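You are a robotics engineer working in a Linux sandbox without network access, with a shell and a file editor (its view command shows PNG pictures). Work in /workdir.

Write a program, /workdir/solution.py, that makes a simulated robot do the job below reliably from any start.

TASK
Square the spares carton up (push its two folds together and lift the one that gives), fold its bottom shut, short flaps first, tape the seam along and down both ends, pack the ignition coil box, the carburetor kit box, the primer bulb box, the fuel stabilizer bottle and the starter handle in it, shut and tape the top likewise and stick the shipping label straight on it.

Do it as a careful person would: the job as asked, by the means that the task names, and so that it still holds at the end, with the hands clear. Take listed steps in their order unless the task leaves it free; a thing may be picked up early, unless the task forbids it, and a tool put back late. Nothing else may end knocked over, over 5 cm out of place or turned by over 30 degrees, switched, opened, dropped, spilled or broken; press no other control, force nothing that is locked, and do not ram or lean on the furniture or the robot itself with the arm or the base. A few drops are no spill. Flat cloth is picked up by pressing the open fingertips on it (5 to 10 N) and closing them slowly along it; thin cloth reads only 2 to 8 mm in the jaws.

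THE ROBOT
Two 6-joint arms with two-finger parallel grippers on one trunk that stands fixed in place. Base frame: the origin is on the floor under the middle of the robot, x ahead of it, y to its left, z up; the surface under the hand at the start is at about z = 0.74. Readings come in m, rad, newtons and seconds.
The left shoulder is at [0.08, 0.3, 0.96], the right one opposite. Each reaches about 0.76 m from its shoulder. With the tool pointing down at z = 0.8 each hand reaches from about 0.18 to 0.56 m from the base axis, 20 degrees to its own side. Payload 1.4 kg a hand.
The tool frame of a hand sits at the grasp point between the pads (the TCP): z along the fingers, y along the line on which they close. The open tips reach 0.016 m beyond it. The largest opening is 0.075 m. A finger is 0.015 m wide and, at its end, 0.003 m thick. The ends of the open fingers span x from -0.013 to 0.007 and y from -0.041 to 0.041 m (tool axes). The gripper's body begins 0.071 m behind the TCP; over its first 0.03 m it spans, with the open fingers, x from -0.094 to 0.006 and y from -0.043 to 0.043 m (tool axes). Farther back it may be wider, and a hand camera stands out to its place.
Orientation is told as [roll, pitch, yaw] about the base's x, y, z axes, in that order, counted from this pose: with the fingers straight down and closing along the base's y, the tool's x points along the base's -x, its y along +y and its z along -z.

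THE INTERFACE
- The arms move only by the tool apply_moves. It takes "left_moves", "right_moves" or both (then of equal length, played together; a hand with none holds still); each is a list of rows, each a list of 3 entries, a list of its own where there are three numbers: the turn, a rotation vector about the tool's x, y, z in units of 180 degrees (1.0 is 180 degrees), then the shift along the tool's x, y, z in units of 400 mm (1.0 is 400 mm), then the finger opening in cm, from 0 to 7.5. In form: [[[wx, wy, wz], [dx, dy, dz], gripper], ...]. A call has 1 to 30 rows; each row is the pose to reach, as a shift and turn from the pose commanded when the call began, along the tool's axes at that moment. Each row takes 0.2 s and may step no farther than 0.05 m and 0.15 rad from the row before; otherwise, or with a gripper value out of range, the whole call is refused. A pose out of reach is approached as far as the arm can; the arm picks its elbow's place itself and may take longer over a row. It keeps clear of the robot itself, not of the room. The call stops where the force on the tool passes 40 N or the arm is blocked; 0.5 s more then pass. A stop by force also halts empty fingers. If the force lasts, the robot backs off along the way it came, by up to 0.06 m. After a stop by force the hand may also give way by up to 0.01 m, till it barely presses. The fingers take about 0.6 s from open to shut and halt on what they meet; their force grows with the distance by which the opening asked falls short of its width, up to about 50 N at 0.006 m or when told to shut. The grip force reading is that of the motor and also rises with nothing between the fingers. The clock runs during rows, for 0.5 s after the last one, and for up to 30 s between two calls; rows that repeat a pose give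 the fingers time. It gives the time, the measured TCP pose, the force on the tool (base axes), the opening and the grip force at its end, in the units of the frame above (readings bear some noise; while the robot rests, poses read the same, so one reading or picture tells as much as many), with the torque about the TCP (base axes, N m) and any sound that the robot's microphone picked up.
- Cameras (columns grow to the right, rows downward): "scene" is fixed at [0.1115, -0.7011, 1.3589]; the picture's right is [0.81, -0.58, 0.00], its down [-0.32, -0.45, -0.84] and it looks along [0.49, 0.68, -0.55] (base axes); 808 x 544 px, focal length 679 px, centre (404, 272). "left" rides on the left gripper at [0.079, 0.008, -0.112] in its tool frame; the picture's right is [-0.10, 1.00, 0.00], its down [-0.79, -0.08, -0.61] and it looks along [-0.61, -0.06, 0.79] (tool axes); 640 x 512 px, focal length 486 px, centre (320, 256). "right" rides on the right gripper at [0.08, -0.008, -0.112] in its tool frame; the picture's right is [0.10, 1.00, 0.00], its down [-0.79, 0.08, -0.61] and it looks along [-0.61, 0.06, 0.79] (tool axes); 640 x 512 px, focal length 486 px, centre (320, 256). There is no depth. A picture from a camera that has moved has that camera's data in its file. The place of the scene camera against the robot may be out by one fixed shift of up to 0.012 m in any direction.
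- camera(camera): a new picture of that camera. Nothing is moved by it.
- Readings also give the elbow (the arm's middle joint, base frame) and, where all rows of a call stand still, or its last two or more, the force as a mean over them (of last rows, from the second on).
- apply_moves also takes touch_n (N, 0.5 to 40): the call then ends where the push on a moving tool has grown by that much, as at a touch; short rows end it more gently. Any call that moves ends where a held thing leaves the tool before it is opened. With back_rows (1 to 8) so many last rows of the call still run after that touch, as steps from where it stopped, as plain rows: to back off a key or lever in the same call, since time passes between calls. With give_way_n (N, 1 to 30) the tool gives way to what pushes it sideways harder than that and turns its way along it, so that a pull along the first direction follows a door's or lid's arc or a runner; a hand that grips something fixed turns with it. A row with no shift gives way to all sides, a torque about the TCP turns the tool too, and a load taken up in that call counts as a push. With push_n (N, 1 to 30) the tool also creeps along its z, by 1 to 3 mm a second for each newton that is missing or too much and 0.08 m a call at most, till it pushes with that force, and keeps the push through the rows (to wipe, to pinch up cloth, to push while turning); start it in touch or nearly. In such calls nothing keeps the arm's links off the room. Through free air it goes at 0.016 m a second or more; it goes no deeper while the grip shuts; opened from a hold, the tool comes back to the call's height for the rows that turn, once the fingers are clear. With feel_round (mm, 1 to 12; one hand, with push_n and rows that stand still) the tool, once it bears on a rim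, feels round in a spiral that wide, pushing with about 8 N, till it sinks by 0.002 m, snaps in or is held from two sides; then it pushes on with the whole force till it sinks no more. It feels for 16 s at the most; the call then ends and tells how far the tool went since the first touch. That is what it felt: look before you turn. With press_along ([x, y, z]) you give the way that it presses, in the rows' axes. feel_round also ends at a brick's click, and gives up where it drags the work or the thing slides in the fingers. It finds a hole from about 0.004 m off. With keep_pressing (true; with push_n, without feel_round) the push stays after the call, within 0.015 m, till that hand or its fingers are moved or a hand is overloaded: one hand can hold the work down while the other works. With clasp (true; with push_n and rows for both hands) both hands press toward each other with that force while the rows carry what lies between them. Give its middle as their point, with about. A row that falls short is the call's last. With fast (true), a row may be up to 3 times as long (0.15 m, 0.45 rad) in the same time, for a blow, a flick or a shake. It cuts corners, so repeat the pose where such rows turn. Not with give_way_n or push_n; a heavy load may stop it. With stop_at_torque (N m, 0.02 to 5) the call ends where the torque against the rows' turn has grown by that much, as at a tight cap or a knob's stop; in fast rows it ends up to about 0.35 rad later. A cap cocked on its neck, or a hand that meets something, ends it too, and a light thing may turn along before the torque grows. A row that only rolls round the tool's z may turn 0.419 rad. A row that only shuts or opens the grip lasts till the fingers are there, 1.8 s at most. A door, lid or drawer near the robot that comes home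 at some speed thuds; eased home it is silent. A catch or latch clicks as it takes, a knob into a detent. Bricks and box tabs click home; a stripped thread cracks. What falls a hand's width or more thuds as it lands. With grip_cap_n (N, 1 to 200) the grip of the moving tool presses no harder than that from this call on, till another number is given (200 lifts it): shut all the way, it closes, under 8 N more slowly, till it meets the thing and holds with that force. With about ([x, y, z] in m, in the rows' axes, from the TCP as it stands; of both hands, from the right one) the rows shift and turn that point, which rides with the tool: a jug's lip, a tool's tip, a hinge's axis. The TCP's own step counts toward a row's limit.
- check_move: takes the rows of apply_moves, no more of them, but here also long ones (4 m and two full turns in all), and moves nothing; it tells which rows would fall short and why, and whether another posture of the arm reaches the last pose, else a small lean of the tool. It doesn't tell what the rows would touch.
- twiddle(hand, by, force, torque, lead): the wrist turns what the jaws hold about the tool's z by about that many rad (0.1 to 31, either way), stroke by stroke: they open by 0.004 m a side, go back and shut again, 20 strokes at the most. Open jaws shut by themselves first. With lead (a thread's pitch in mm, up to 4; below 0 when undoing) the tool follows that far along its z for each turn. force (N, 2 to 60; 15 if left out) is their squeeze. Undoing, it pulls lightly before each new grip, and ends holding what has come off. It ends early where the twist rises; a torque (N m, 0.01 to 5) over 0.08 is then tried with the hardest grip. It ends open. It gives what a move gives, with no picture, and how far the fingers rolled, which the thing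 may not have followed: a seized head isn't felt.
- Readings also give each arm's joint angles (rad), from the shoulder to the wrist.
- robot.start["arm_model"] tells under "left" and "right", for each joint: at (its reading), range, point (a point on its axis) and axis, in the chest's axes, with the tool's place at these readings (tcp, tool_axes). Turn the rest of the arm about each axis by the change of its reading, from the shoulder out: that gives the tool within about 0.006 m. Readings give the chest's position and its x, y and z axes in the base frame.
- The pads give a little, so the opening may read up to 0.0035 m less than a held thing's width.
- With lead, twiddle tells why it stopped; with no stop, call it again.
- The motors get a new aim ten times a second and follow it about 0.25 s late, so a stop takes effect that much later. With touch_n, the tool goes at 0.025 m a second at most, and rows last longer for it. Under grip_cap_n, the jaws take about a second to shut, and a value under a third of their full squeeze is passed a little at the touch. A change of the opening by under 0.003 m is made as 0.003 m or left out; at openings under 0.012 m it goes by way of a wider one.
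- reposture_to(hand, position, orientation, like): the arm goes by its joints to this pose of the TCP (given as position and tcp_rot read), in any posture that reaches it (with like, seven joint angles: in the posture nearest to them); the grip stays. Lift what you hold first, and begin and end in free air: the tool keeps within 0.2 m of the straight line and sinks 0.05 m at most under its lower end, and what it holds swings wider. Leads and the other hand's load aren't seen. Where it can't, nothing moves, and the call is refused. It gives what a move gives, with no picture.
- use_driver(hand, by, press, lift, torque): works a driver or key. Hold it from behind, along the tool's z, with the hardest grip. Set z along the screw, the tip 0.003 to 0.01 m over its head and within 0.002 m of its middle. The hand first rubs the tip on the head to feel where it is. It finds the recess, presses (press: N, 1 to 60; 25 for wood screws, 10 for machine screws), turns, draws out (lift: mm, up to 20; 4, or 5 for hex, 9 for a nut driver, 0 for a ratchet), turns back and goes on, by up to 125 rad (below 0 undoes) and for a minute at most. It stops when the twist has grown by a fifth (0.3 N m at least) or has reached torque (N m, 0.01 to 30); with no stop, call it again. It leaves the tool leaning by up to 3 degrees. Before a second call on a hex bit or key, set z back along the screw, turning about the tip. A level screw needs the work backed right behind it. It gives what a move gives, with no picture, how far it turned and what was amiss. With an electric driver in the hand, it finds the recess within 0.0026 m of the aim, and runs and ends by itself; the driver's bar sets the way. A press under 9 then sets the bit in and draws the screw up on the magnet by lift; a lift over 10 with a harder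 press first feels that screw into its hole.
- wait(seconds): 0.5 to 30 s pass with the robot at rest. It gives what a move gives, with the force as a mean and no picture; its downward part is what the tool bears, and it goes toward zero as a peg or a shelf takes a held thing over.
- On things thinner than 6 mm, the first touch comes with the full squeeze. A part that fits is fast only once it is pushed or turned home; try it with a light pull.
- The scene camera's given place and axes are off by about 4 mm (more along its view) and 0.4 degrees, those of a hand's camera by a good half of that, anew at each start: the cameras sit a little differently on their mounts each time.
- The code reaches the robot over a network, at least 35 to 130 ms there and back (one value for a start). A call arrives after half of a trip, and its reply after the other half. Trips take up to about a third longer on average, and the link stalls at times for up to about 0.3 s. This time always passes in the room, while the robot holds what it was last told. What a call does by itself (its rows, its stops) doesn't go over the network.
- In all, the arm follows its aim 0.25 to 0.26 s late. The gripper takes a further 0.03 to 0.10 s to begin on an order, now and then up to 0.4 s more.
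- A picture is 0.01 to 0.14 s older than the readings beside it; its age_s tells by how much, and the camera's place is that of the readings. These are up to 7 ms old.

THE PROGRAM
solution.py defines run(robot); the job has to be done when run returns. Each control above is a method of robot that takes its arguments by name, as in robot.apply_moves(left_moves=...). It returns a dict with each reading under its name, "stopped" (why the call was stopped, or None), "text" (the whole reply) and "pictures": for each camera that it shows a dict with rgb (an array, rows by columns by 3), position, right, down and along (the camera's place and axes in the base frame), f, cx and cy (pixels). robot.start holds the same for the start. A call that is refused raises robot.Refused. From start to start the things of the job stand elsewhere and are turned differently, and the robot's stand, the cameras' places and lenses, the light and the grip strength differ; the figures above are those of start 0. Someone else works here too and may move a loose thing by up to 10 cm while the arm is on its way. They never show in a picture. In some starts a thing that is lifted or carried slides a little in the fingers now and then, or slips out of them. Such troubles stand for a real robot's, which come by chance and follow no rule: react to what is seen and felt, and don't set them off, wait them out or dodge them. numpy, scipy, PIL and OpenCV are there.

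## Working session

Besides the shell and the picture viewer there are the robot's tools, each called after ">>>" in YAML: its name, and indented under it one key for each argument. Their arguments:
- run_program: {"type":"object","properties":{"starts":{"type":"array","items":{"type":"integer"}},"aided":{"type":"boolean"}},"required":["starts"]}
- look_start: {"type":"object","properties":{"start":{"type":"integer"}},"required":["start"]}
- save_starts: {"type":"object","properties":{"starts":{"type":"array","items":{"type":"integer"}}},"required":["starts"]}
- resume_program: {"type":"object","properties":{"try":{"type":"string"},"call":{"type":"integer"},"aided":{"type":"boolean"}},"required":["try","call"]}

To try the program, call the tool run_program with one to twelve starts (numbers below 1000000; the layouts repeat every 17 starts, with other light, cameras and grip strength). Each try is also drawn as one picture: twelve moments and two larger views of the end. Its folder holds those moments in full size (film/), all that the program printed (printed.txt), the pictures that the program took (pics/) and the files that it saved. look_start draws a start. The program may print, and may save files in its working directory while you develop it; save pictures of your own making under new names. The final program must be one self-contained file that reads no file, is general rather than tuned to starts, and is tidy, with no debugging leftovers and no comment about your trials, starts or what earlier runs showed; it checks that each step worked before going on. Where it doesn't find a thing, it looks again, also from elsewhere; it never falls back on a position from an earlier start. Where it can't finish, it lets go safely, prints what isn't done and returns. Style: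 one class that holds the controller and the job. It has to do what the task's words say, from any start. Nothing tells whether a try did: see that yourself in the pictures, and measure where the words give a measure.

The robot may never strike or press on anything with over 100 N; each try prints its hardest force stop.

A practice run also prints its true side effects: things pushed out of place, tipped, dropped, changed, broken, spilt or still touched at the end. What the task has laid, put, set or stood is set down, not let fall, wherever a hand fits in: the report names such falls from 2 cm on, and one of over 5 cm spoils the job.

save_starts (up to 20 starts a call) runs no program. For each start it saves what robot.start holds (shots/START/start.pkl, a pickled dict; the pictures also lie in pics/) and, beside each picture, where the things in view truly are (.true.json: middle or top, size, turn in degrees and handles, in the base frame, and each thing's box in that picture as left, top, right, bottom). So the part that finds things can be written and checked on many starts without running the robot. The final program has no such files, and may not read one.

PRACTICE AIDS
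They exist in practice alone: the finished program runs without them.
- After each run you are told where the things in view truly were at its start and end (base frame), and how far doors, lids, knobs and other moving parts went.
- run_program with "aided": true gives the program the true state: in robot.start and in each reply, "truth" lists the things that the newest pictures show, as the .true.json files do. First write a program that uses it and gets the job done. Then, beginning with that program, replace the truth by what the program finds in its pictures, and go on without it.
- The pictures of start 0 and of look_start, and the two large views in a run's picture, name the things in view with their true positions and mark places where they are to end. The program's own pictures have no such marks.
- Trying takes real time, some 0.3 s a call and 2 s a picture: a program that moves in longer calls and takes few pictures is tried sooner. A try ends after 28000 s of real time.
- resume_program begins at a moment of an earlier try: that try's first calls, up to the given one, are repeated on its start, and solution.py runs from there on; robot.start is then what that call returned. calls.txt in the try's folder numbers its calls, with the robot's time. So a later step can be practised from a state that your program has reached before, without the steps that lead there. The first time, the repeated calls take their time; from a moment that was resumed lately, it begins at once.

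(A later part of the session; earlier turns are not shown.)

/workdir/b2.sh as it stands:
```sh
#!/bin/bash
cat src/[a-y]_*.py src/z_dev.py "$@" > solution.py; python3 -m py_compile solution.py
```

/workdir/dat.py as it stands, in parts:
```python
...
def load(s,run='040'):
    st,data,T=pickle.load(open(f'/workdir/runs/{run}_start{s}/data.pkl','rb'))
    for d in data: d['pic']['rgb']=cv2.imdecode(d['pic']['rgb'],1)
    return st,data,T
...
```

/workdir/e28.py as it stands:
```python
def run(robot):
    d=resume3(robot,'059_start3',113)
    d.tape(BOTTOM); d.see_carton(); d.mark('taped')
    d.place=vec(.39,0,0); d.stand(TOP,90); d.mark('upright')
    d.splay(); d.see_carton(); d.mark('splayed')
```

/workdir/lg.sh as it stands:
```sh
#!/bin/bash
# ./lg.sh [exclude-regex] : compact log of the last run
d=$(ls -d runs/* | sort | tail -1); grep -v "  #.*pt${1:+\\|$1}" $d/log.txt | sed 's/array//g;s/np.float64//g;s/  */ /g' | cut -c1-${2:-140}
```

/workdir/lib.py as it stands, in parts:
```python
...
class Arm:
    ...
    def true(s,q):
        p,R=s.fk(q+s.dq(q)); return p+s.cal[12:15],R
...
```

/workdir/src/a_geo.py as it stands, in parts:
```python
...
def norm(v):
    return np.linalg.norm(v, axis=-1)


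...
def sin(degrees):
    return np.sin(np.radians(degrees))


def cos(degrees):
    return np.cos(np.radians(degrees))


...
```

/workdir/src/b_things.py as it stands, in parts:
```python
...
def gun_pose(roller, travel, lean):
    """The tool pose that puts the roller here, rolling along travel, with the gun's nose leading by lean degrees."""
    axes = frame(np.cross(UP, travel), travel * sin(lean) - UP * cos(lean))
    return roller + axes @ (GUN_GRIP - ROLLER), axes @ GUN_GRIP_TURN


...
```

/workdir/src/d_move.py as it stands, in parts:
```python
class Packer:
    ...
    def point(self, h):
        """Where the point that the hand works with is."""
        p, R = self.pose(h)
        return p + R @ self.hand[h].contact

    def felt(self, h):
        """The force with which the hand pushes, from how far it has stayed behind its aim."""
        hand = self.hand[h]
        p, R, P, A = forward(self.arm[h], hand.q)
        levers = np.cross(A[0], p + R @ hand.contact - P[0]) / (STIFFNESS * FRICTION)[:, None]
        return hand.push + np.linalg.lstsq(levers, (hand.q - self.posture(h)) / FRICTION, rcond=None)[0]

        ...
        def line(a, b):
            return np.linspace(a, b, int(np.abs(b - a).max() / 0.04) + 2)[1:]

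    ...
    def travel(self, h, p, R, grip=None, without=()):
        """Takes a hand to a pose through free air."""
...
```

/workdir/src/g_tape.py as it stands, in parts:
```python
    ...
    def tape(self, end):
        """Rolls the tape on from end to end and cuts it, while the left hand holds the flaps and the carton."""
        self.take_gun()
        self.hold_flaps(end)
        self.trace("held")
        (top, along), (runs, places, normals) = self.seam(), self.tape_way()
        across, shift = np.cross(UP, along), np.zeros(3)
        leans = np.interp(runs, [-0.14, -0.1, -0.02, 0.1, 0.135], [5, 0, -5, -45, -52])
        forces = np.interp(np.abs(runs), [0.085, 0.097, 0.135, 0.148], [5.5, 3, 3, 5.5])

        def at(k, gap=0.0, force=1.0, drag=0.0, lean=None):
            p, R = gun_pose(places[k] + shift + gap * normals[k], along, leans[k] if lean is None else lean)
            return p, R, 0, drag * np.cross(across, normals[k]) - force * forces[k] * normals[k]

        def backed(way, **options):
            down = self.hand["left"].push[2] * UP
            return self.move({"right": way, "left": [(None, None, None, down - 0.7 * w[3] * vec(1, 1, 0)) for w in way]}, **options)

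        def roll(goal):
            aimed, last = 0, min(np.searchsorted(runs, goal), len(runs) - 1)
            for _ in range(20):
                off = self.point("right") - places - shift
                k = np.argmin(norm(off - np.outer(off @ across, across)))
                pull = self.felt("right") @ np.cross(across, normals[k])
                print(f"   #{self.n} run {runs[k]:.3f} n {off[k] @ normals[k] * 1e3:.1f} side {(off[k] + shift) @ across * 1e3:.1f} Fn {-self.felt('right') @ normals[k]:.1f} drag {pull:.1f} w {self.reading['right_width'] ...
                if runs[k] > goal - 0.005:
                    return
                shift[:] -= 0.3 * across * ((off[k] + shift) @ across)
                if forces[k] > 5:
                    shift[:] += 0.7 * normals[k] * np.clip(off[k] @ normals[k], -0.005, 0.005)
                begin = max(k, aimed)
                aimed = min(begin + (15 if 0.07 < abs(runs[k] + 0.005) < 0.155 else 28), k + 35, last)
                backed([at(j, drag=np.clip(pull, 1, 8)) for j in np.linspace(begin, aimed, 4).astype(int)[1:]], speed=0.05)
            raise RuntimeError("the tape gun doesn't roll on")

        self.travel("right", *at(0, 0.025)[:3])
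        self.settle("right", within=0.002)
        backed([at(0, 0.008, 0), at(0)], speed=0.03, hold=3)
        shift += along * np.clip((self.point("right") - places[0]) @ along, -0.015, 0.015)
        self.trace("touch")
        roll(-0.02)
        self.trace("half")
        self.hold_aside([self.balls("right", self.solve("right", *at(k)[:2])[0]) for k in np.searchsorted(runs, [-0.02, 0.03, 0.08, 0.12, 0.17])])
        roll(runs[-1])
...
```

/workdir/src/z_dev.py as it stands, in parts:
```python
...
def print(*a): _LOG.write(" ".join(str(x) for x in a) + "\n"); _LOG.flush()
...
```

```bash
cd /workdir; sed -n '/def roll/,/^def [a-z]/p' e14b.py | head -50; grep -n "roll(" e14b.py e18.py | head; grep " s \|run" runs/033_start3/log.txt | head -30 | cut -c1-150
```

```text
def roll(d,way,goal,F=6,step=.02,back=True,n=14):
    for _ in range(n):
        r=where(d,way); _,c,nn,tang=at_run(d,way,r); f=d.felt('right'); top,t=d.seam(); e=d.point('right')-c
        R=d.pose('right')[1]@GUN_GRIP_TURN.T
        print(f"  #{d.n} run {r:.3f} off n {e@nn*1e3:.1f} side {e@np.cross(UP,t)*1e3:.1f} lean {np.degrees(np.arcsin(R[:,0]@t)):.0f} Fn {-f@nn:.1f} drag {f@tang:.1f} Fside {f@np.cross(UP,t):.1f} left e",(1e3*(d.point('left')-d.l0)).round(0), d.reading['right_width'])
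        if r>goal-.004: return
        drag=np.clip(f@tang,0,10)
        ways={'right':[at_run(d,way,x,F,0,drag)[0] for x in np.linspace(r,min(r+step,goal),4)[1:]]}
        if back: ways['left']=[(None,None,None,d.hand["left"].push[2]*UP-.7*w[3]*vec(1,1,0)) for w in ways['right']]
        d.move(ways,speed=.05)
e14b.py:11:def roll(d,way,goal,F=6,step=.02,back=True,n=14):
e18.py:22:    roll(d,way,.085,F=5); d.mark('near')
e18.py:23:    roll(d,way,.10,F=3,step=.01)
e18.py:24:    roll(d,way,.14,F=2.5,step=.012); d.snap('t5','scene')
e18.py:25:    roll(d,way,.18,F=5,step=.015); d.snap('t6','scene'); d.mark('end')
e18.py:27:        w=at_run(d,way,.18,5,lean=g)[0]; d.move({'right':[w]},speed=.05); print(g); roll(d,way,-1)
e18.py:29:    d.move({'right':[at_run(d,way,.18,0,lean=g)[0],at_run(d,way,.18,0,lean=g,gap=.03)[0]]},speed=.03); roll(d,way,-1)
  #256 run -0.019 off n -2.0 side -0.8 lean -20 Fn 4.6 drag 1.0 Fside 1.1 left e [ 0. -1.  1.] 0.022
  #257 run 0.006 off n -2.6 side -1.4 lean -23 Fn 3.7 drag 0.9 Fside 1.2 left e [ 0. -2.  2.] 0.022
  #258 run 0.029 off n -1.5 side -3.3 lean -29 Fn 3.3 drag 1.4 Fside 2.1 left e [-0. -1.  1.] 0.022
  #259 run 0.057 off n -2.1 side -3.8 lean -33 Fn 4.1 drag 1.0 Fside 1.0 left e [-0. -2.  2.] 0.022
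  #260 run 0.081 off n -0.9 side -4.4 lean -40 Fn 3.9 drag 1.4 Fside 1.5 left e [-0. -2.  2.] 0.022
  #261 run 0.081 off n -0.2 side -4.4 lean -40 Fn 4.1 drag 1.2 Fside 1.3 left e [-0. -2.  2.] 0.022
  #262 run 0.107 off n -7.1 side -3.3 lean -42 Fn 1.0 drag 1.0 Fside 1.2 left e [-0. -2.  1.] 0.022
  #262 run 0.107 off n -7.1 side -3.3 lean -42 Fn 1.0 drag 1.0 Fside 1.2 left e [-0. -2.  1.] 0.022
  #263 run 0.138 off n -8.7 side 9.0 lean -49 Fn -0.1 drag -0.6 Fside 1.0 left e [ 0. -2.  2.] 0.022
  #264 run 0.138 off n -8.7 side 9.0 lean -49 Fn -0.1 drag -0.6 Fside 1.0 left e [ 0. -2.  2.] 0.022
  #265 run 0.150 off n -9.6 side 4.5 lean -53 Fn 3.8 drag 0.1 Fside -0.5 left e [-2. -2.  0.] 0.022
  #266 run 0.162 off n -9.4 side 4.2 lean -53 Fn 4.2 drag 0.9 Fside -0.7 left e [-2. -1. -0.] 0.022
  #267 run 0.177 off n -8.4 side 4.8 lean -54 Fn 4.0 drag 1.1 Fside -0.6 left e [-2. -1. -0.] 0.022
  #270 run 0.183 off n -9.7 side 3.8 lean -46 Fn 3.4 drag -0.8 Fside 0.7 left e [-2. -1.  1.] 0.022
  #271 run 0.182 off n -10.3 side 3.0 lean -41 Fn 3.1 drag -1.0 Fside 1.2 left e [-2. -1.  1.] 0.022
  #272 run 0.183 off n 31.1 side 1.6 lean -40 Fn -0.3 drag -1.0 Fside 0.4 left e [-2. -2.  1.] 0.022
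```

```bash
cd /workdir; python3 - <<'E'
s=open('src/g_tape.py').read()
a=s.index("        def at(k, gap"); b=s.index("        def backed")
s=s[:a]+'''        def at(k, gap=0.0, force=1.0, ahead=0.0, drag=0.0, lean=None):
            onward = np.cross(across, normals[k])
            lean = np.interp(runs[k] + ahead, *leans) if lean is None else lean
            p, R = gun_pose(places[k] + shift + gap * normals[k] + ahead * onward, along, lean)
            return p, R, 0, drag * onward - force * forces[k] * normals[k]

'''+s[b:]
s=s.replace("leans = np.interp(runs, [-0.14, -0.1, -0.02, 0.1, 0.135], [5, 0, -5, -45, -52])","leans = [-0.14, -0.1, -0.02, 0.1, 0.135], [5, 0, -5, -45, -52]")
a=s.index("        def roll(goal)"); b=s.index('''        self.travel("right", *at(0, 0.025)''')
s=s[:a]+'''        def roll(goal):
            before, urge = -9, 0.0
            for _ in range(20):
                off = self.point("right") - places - shift
                k = np.argmin(norm(off - np.outer(off @ across, across)))
                pull = self.felt("right") @ np.cross(across, normals[k])
                print(f"   #{self.n} run {runs[k]:.3f} n {off[k] @ normals[k] * 1e3:.1f} side {(off[k] + shift) @ across * 1e3:.1f} Fn {-self.felt('right') @ normals[k]:.1f} drag {pull:.1f} w {self.reading['right_width']}")
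                if runs[k] > goal - 0.005:
                    return
                before, urge = k, (urge + 1) * (k < before + 4)
                shift[:] -= 0.3 * across * ((off[k] + shift) @ across)
                if forces[k] > 5:
                    shift[:] += 0.7 * normals[k] * np.clip(off[k] @ normals[k], -0.005, 0.005)
                step = min(np.clip(-0.13 - runs[k] if runs[k] < -0.1 else 0.1 - runs[k], 0.011, 0.03), goal - runs[k])
                backed([at(k, ahead=step * f / 3, drag=1 + min(urge, 6)) for f in (1, 2, 3)], speed=0.05)
            raise RuntimeError("the tape gun doesn't roll on")

'''+s[b:]
open('src/g_tape.py','w').write(s)
E
./b2.sh e28.py
```

```text
(no output)
```

>>> resume_program:
  try: "059_start3"
  call: 113
  aided: true

```text
start 3: the program ran to its end; ended at 366 s after 92 calls; force stops 0; side effects: none; picture: runs/061_start3/film.png
truly, at the start (base frame, m): spares carton middle [0.357, 0.124, 0.742], turned -76.0 degrees; ignition coil box middle [0.568, 0.298, 0.758], turned -24.0 degrees; spares carton inside top [0.316, 0.114, 0.818], turned -76.0 degrees; carburetor kit box middle [0.275, 0.443, 0.752], turned 23.0 degrees; primer bulb box middle [0.443, 0.494, 0.756], turned -74.0 degrees; fuel stabilizer bottle middle [0.397, 0.355, 0.753], turned -61.0 degrees; starter handle middle [0.289, 0.322, 0.75], turned -93.0 degrees; shipping label middle [0.549, -0.338, 0.815], turned -63.0 degrees; spares carton back bottom flap middle [0.308, -0.042, 0.751], turned to 0.0 degrees (shut 90.0, open 0.0); spares carton right bottom flap middle [0.319, -0.071, 0.744], turned to -0.0 degrees (shut 90.0, open 0.0); spares carton front bottom flap middle [0.273, 0.103, 0.742], turned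 to 0.0 degrees (shut 90.0, open 0.0); spares carton back wall middle [0.392, -0.022, 0.751], turned to 178.0 degrees (shut 90.0, open 0.0); spares carton left bottom flap middle [0.27, 0.134, 0.748], turned to 0.0 degrees (shut 90.0, open 0.0); spares carton right wall middle [0.399, -0.052, 0.744], turned to 2.0 degrees (shut 90.0, open 0.0); spares carton left wall middle [0.35, 0.153, 0.748], turned to 2.0 degrees (shut 90.0, open 0.0); spares carton back top flap middle [0.476, -0.002, 0.751], turned to 0.0 degrees (shut 90.0, open 0.0)
truly, at the end (base frame, m): spares carton middle [0.466, 0.001, 0.79], turned -90.0 degrees; ignition coil box middle [0.568, 0.298, 0.758], turned -24.0 degrees; spares carton inside top [0.389, 0.001, 0.748], turned -90.0 degrees; carburetor kit box middle [0.275, 0.443, 0.752], turned 23.0 degrees; fuel stabilizer bottle middle [0.397, 0.355, 0.753], turned -61.0 degrees; starter handle middle [0.289, 0.322, 0.75], turned -93.0 degrees; shipping label middle [0.549, -0.338, 0.815], turned -63.0 degrees; spares carton left top flap middle [0.389, 0.134, 0.861], turned to -44.5 degrees (shut 90.0, open 0.0); spares carton right top flap middle [0.389, -0.134, 0.861], turned to -44.9 degrees (shut 90.0, open 0.0); spares carton left wall middle [0.389, 0.107, 0.79], turned to 89.1 degrees (shut 90.0, open 0.0); spares carton right wall middle [0.388, -0.107, 0.79], turned to 89.1 degrees (shut 90.0, open 0.0); spares carton front top flap middle [0.465, 0.001, 0.876], turned to 1.2 degrees (shut 90.0, open 0.0); spares carton back top flap middle [0.312, 0.0, 0.876], turned to -0.0 degrees (shut 90.0, open 0.0); spares carton left bottom flap middle [0.39, 0.069, 0.746], turned to 89.9 degrees (shut 90.0, open 0.0); spares carton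 right bottom flap middle [0.388, -0.068, 0.746], turned to 89.9 degrees (shut 90.0, open 0.0); spares carton back wall middle [0.312, 0.0, 0.79], turned to 90.9 degrees (shut 90.0, open 0.0)
truly, parts that move: spares carton back bottom flap turns from 90 (shut) to 0 (open) degrees: 0 at the start, 0 to 90.3 on the way, 90.3 at the end; spares carton right bottom flap turns from 90 (shut) to 0 (open) degrees: -0 at the start, -0 to 90.1 on the way, 89.9 at the end; spares carton front bottom flap turns from 90 (shut) to 0 (open) degrees: 0 at the start, 0 to 90.3 on the way, 90.2 at the end; spares carton back wall turns from 90 (shut) to 0 (open) degrees: 178 at the start, 90.9 to 178 on the way, 90.9 at the end; spares carton left bottom flap turns from 90 (shut) to 0 (open) degrees: 0 at the start, 0 to 90 on the way, 89.9 at the end; spares carton right wall turns from 90 (shut) to 0 (open) degrees: 2 at the start, 2 to 89.1 on the way, 89.1 at the end; spares carton left wall turns from 90 (shut) to 0 (open) degrees: 2 at the start, 2 to 89.1 on the way, 89.1 at the end; spares carton back top flap turns from 90 (shut) to 0 (open) degrees: 0 at the start, -0.2 to 1.5 on the way, -0 at the end
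```

```bash
cd /workdir; ./lg.sh "" 120 | cut -c1-120 | head -75; ls runs/061_start3/*_scene.jpg | sed 's/.*\///' | tr '\n' ' '
```

```text
at [ 0.417 -0.021 0.864] x -28.6 z [-0. -0. -1.] skew 89 bot [46 87 50 87] top [1 0 1 0]
== held #124 at [ 0.417 -0.021 0.864] x -28.8 z [-0. 0. -1.] skew 89 bot [90 90 90 90] top [1 ? 1 ?]
== touch #130 at [ 0.417 -0.021 0.864] x -28.8 z [ 0. 0. -1.] skew 89 bot [90 90 90 90] top [2 ? ? 0]
 #130 run -0.183 n 0.0 side 2.7 Fn 5.5 drag -0.1 w 0.0218
 TEXT 131 ['heard: rip']
 #131 run -0.155 n 0.8 side 2.5 Fn 5.2 drag 0.8 w 0.0218
 TEXT 132 ['heard: rip']
 #132 run -0.116 n -2.2 side -4.1 Fn 3.0 drag 2.9 w 0.0218
 #133 run -0.078 n -1.7 side 3.3 Fn 1.9 drag -0.2 w 0.0218
 TEXT 134 ['heard: rip, rip']
 #134 run -0.046 n 1.2 side -1.5 Fn 5.7 drag 0.0 w 0.0218
 TEXT 135 ['heard: rip']
 #135 run -0.016 n 0.6 side -2.3 Fn 5.0 drag 0.1 w 0.0218
== half #136 at [ 0.417 -0.022 0.864] x -28.8 z [ 0. -0. -1.] skew 89 bot [90 90 90 90] top [2 0 0 0]
 #139 run -0.015 n 0.5 side -2.0 Fn 5.2 drag 0.1 w 0.0218
 TEXT 140 ['heard: rip, rip']
 #140 run 0.019 n 0.7 side -2.6 Fn 4.6 drag 0.4 w 0.0218
 TEXT 141 ['heard: rip, rip']
 #141 run 0.057 n 1.3 side -4.8 Fn 5.1 drag 0.4 w 0.0218
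 TEXT 142 ['heard: rip']
 #142 run 0.095 n 0.7 side -3.1 Fn 5.1 drag -0.0 w 0.0218
 #143 run 0.137 n -0.3 side 5.6 Fn -0.7 drag -1.0 w 0.0218
 #144 run 0.151 n -4.6 side 3.2 Fn 2.0 drag -0.8 w 0.0218
 TEXT 145 ['heard: rip']
 #145 run 0.162 n -1.7 side -1.9 Fn 4.1 drag -0.8 w 0.0218
 TEXT 146 ['heard: rip']
 #146 run 0.172 n -0.3 side -3.7 Fn 4.1 drag -0.7 w 0.0218
 #147 run 0.181 n 0.3 side -3.0 Fn 4.2 drag -0.7 w 0.0218
 TEXT 149 ['heard: snap']
== see #162 at [ 0.417 -0.023 0.864] x -28.5 z [ 0. 0. -1.] skew 89 bot [90 90 90 90] top [2 0 0 ?]
MARK taped call 163 t 276.1
 carry plan 90 90 -inf
 carry plan -90 90 -inf
 clasp [-1. -0. -0.] {'right': (60, 58, -1), 'left': (342, 58, 1)} 0.85
 carry plan 0 90 0.8478277535631923
== see #172 at [0.39 0.001 0.864] x -90.5 z [ 0. -0. -1.] skew 89 bot [90 90 90 90] top [1 0 ? 0]
 clasp [-1. -0. -0.] {'right': (330, 52, -1), 'left': (24, 58, 1)} 0.95
 carry plan 90 90 0.945669155585772
== see #180 at [ 0.388 -0. 0.819] x -90.3 z [ 1. -0.01 0. ] skew 89 bot [90 90 90 90] top [? 0 ? 0]
 clasp [-1. -0. -0.] {'left': (120, 58, 1), 'right': (234, 52, -1)} 0.48
 carry plan 90 90 0.47824745064598584
== see #188 at [0.388 0. 0.79 ] x -90.6 z [-0. -0. 1.] skew 89 bot [90 89 90 89] top [? 0 0 0]
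MARK upright call 189 t 337.9
 plans [[0.67, 0.7]]
 sweep left 2 r 0.054 f 2.1 [-0.1 0. 1.2]
 sweep right 0 r 0.056 f 2.1 [ 0.1 -0.2 -0.2]
 sweep left -17 r 0.053 f 2.4 [-0.2 2.6 0.3]
 sweep right -17 r 0.055 f 2.5 [ 0.1 -2.5 -0.3]
 sweep left -27 r 0.053 f 4.0 [ 0.1 3.4 -2. ]
 sweep right -28 r 0.055 f 4.6 [ 0.5 -3.4 -3.5]
 sweep left -47 r 0.052 f 4.0 [ 0.2 3.7 -2.1]
 sweep right -49 r 0.056 f 5.6 [ 0.3 -3.6 -4.3]
 sweep left -72 r 0.053 f 3.3 [-0.3 2.3 -2.7]
 sweep right -73 r 0.057 f 5.8 [-0.1 -2.1 -5.9]
 sweep left -83 r 0.053 f 4.2 [ 0.1 1.5 -4.1]
 sweep right -85 r 0.057 f 5.8 [ 0.1 -0.9 -6.6]
== bent #199 at [0.388 0.001 0.79 ] x -90.6 z [-0. -0. 1.] skew 89 bot [? 89 ? 89] top [1 -79 0 -78]
== see #204 at [0.389 0.001 0.79 ] x -90.2 z [0. 0. 1.] skew 89 bot [90 89 ? 89] top [1 -44 0 -44]
MARK splayed call 205 t 366.0
s14_held_scene.jpg s15_touch_scene.jpg s16_half_scene.jpg s17_see_scene.jpg s18_see_scene.jpg s19_see_scene.jpg s20_see_scene.jpg s21_bent_scene.jpg s22_see_scene.jpg 
```

```bash
cd /workdir
python3 - <<'E'
import cv2,glob,numpy as np
d='/workdir/runs/061_start3/'
im=[cv2.resize(cv2.imread(d+x)[170:400,180:440],None,fx=2,fy=2,interpolation=cv2.INTER_CUBIC) for x in ('s17_see_scene.jpg','s19_see_scene.jpg','s22_see_scene.jpg')]
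cv2.imwrite('/workdir/v/a.png',np.hstack(im))
E
python3 - <<'E'
import json,glob
t=json.load(open(glob.glob('/workdir/shots/3/pics/*left.true.json')[0]))
for x in (t if isinstance(t,list) else t.get('things',t)):
    if 'carton' not in str(x)[:40]: print(x)
E
ls runs/040_start0 | head; cat dat.py lay.py | head -40
```

```text
{'name': 'ignition coil box', 'centre': [0.568, 0.298, 0.758], 'size': [0.085, 0.052, 0.036], 'yaw': -24.0, 'tilt': 0, 'foot_top_z': [0.74, 0.776], 'box': [283, 260, 352, 344]}
{'name': 'carburetor kit box', 'centre': [0.275, 0.443, 0.752], 'size': [0.075, 0.048, 0.024], 'yaw': 23.0, 'tilt': 0, 'foot_top_z': [0.74, 0.764], 'box': [436, 0, 524, 57]}
{'name': 'primer bulb box', 'centre': [0.443, 0.494, 0.756], 'size': [0.05, 0.04, 0.032], 'yaw': -74.0, 'tilt': 0, 'foot_top_z': [0.74, 0.772], 'box': [478, 153, 550, 222]}
{'name': 'fuel stabilizer bottle', 'centre': [0.397, 0.355, 0.753], 'size': [0.088, 0.044, 0.026], 'yaw': -61.0, 'tilt': 0, 'foot_top_z': [0.74, 0.766], 'box': [311, 110, 412, 191]}
{'name': 'starter handle', 'centre': [0.289, 0.322, 0.75], 'size': [0.078, 0.044, 0.02], 'yaw': -93.0, 'tilt': 0, 'foot_top_z': [0.74, 0.76], 'box': [256, 0, 358, 63]}
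{'name': 'shipping label', 'centre': [0.549, -0.338, 0.815], 'size': [0.076, 0.114, 0.0], 'yaw': -63.0, 'tilt': 0, 'foot_top_z': [0.814, 0.816]}
calls.txt
data.pkl
film
film.png
log.txt
pics
printed.txt
solution.py
states.pkl
import pickle,cv2,numpy as np,glob
def load(s,run='040'):
    st,data,T=pickle.load(open(f'/workdir/runs/{run}_start{s}/data.pkl','rb'))
    for d in data: d['pic']['rgb']=cv2.imdecode(d['pic']['rgb'],1)
    return st,data,T
def sheet(ims,cols,w,out='/workdir/v/a.png',names=None):
    h=int(w*.8); ims=[cv2.resize(np.ascontiguousarray(i[:,:,::-1]),(w,h),interpolation=cv2.INTER_AREA) for i in ims]
    for i,n in zip(ims,names or []): cv2.putText(i,str(n),(2,12),0,.45,(0,255,255))
    ims+=[ims[0]*0]*(-len(ims)%cols); cv2.imwrite(out,np.vstack([np.hstack(ims[i:i+cols]) for i in range(0,len(ims),cols)]))
import json,glob,cv2,numpy as np
def truth(s):
    T={}
    for f in glob.glob(f'shots/{s}/pics/*.true.json'):
        j=json.load(open(f)); j=j if isinstance(j,list) else j.get('things',j)
        for t in j: T[t['name']]=t
    return T
if __name__=='__main__':
  ims=[]
  for s in range(17):
    T=truth(s); im=np.full((300,400,3),255,'u1'); f=lambda p:(int(200-p[1]*300),int(280-p[0]*300))
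    def rect(c,sz,yaw,col,off=(0,0)):
        a=np.radians(yaw); R=np.array([[np.cos(a),-np.sin(a)],[np.sin(a),np.cos(a)]])
        P=[f(np.array(c[:2])+R@(np.array([x*sz[0]/2,y*sz[1]/2])+off)) for x,y in((1,1),(1,-1),(-1,-1),(-1,1))]; cv2.polylines(im,[np.array(P)],True,col,1,cv2.LINE_AA)
    rect((.05,0),(.22,.86),0,(150,150,150))
    for y in(.3,-.3): cv2.circle(im,f((.06,y)),int(.53*300),(220,220,220))
    cv2.circle(im,f((.41,-.02)),int(.13*300),(200,200,255))
    for n,t in T.items():
        if n=='spares carton': rect(t['centre'],(.36,.247),t['yaw'],(0,120,200),(.075,0)); rect(t['centre'],(.21,.096),t['yaw'],(0,120,200))
        elif 'carton' in n or 'size' not in t: continue
        elif 'gun' in n: rect(t['centre'],(.31,.12),t['yaw'],(0,0,255))
        else: rect(t['centre'],t['size'],t['yaw'],{'i':(255,0,0),'c':(0,160,0),'p':(0,140,255),'f':(0,0,200)}.get(n[0],(0,0,0)))
    c=json.load(open(glob.glob(f'shots/{s}/pics/*scene.json')[0]))
    cv2.putText(im,f"{s} cam {np.round(c['position'],2)}",(3,14),0,.45,(0,0,0)); ims.append(im)
  ims+=[ims[0]*0]*3; cv2.imwrite('v/a.png',np.vstack([np.hstack(ims[i:i+5]) for i in range(0,20,5)]))
```

View /workdir/v/a.png

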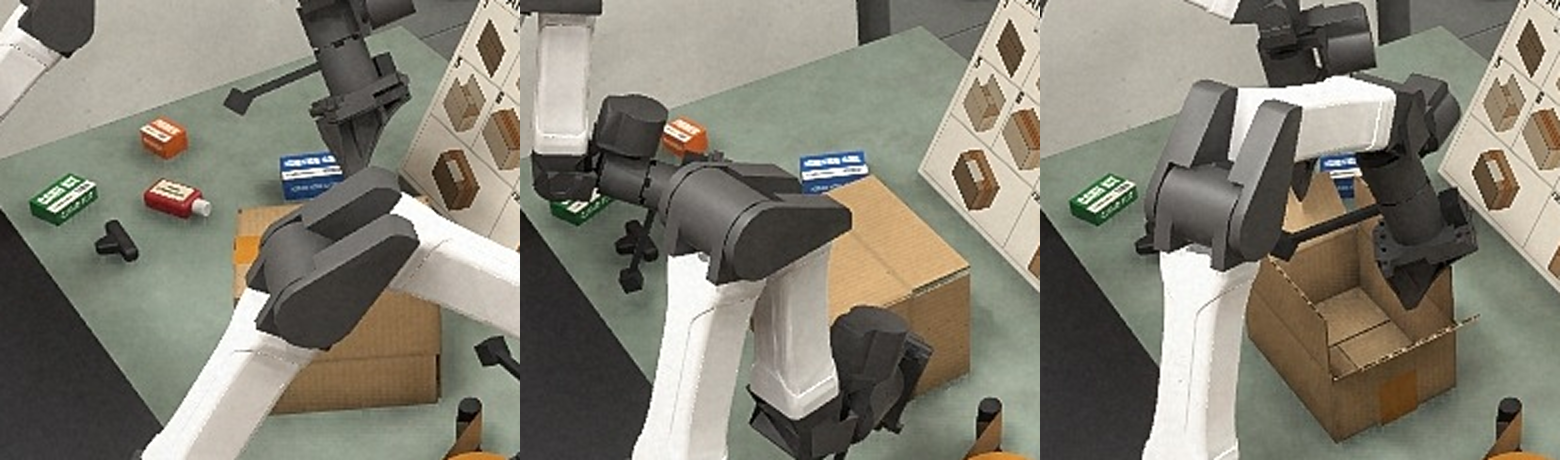

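```bash
cd /workdir; cat > t5.py <<'E'
import json,glob,cv2,numpy as np,lay
def best(name,n=4):
    out=[]
    for s in range(17):
        for f in glob.glob(f'shots/{s}/pics/*.true.json'):
            j=json.load(open(f)); j=j if isinstance(j,list) else j.get('things',j)
            for t in j:
                if t['name']==name:
                    l,tp,r,b=t['box']
                    if l>3 and tp>3 and r<636 and b<505: out.append(((r-l)*(b-tp),f,t))
    return sorted(out,key=lambda x:-x[0])[:n]
rows=[]
for name in ('starter handle','fuel stabilizer bottle'):
    ims=[]
    for a,f,t in best(name):
        c=json.load(open(f.replace('.true',''))); im=cv2.imread(f.replace('.true.json','.png'))
        y=np.radians(t['yaw']); u,v=np.meshgrid(np.linspace(-.06,.06,360),np.linspace(.05,-.05,300))
        P=np.stack([t['centre'][0]+u*np.cos(y)-v*np.sin(y),t['centre'][1]+u*np.sin(y)+v*np.cos(y),0*u+t['centre'][2]+.004],-1)-c['position']
        z=P@c['along']; m=cv2.remap(im,(c['cx']+c['f']*(P@c['right'])/z).astype('f4'),(c['cy']+c['f']*(P@c['down'])/z).astype('f4'),cv2.INTER_CUBIC)
        m=np.clip(255*(m/255.)**.6,0,255).astype('u1')
        for k in range(0,361,30): cv2.line(m,(k,0),(k,6),(0,255,255)); cv2.line(m,(0,k),(6,k),(0,255,255))
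        ims.append(m)
    rows.append(np.hstack(ims))
cv2.imwrite('v/a.png',np.vstack(rows))
E
python3 t5.py
```

```text
Traceback (most recent call last):
  File "/workdir/t5.py", line 15, in <module>
    for a,f,t in best(name):
                 ~~~~^^^^^^
  File "/workdir/t5.py", line 9, in best
    l,tp,r,b=t['box']
             ~^^^^^^^
KeyError: 'box'
```

```bash
cd /workdir; sed -i "s/if t\['name'\]==name:/if t['name']==name and 'box' in t:/" t5.py; python3 t5.py && echo ok
```

```text
ok
```

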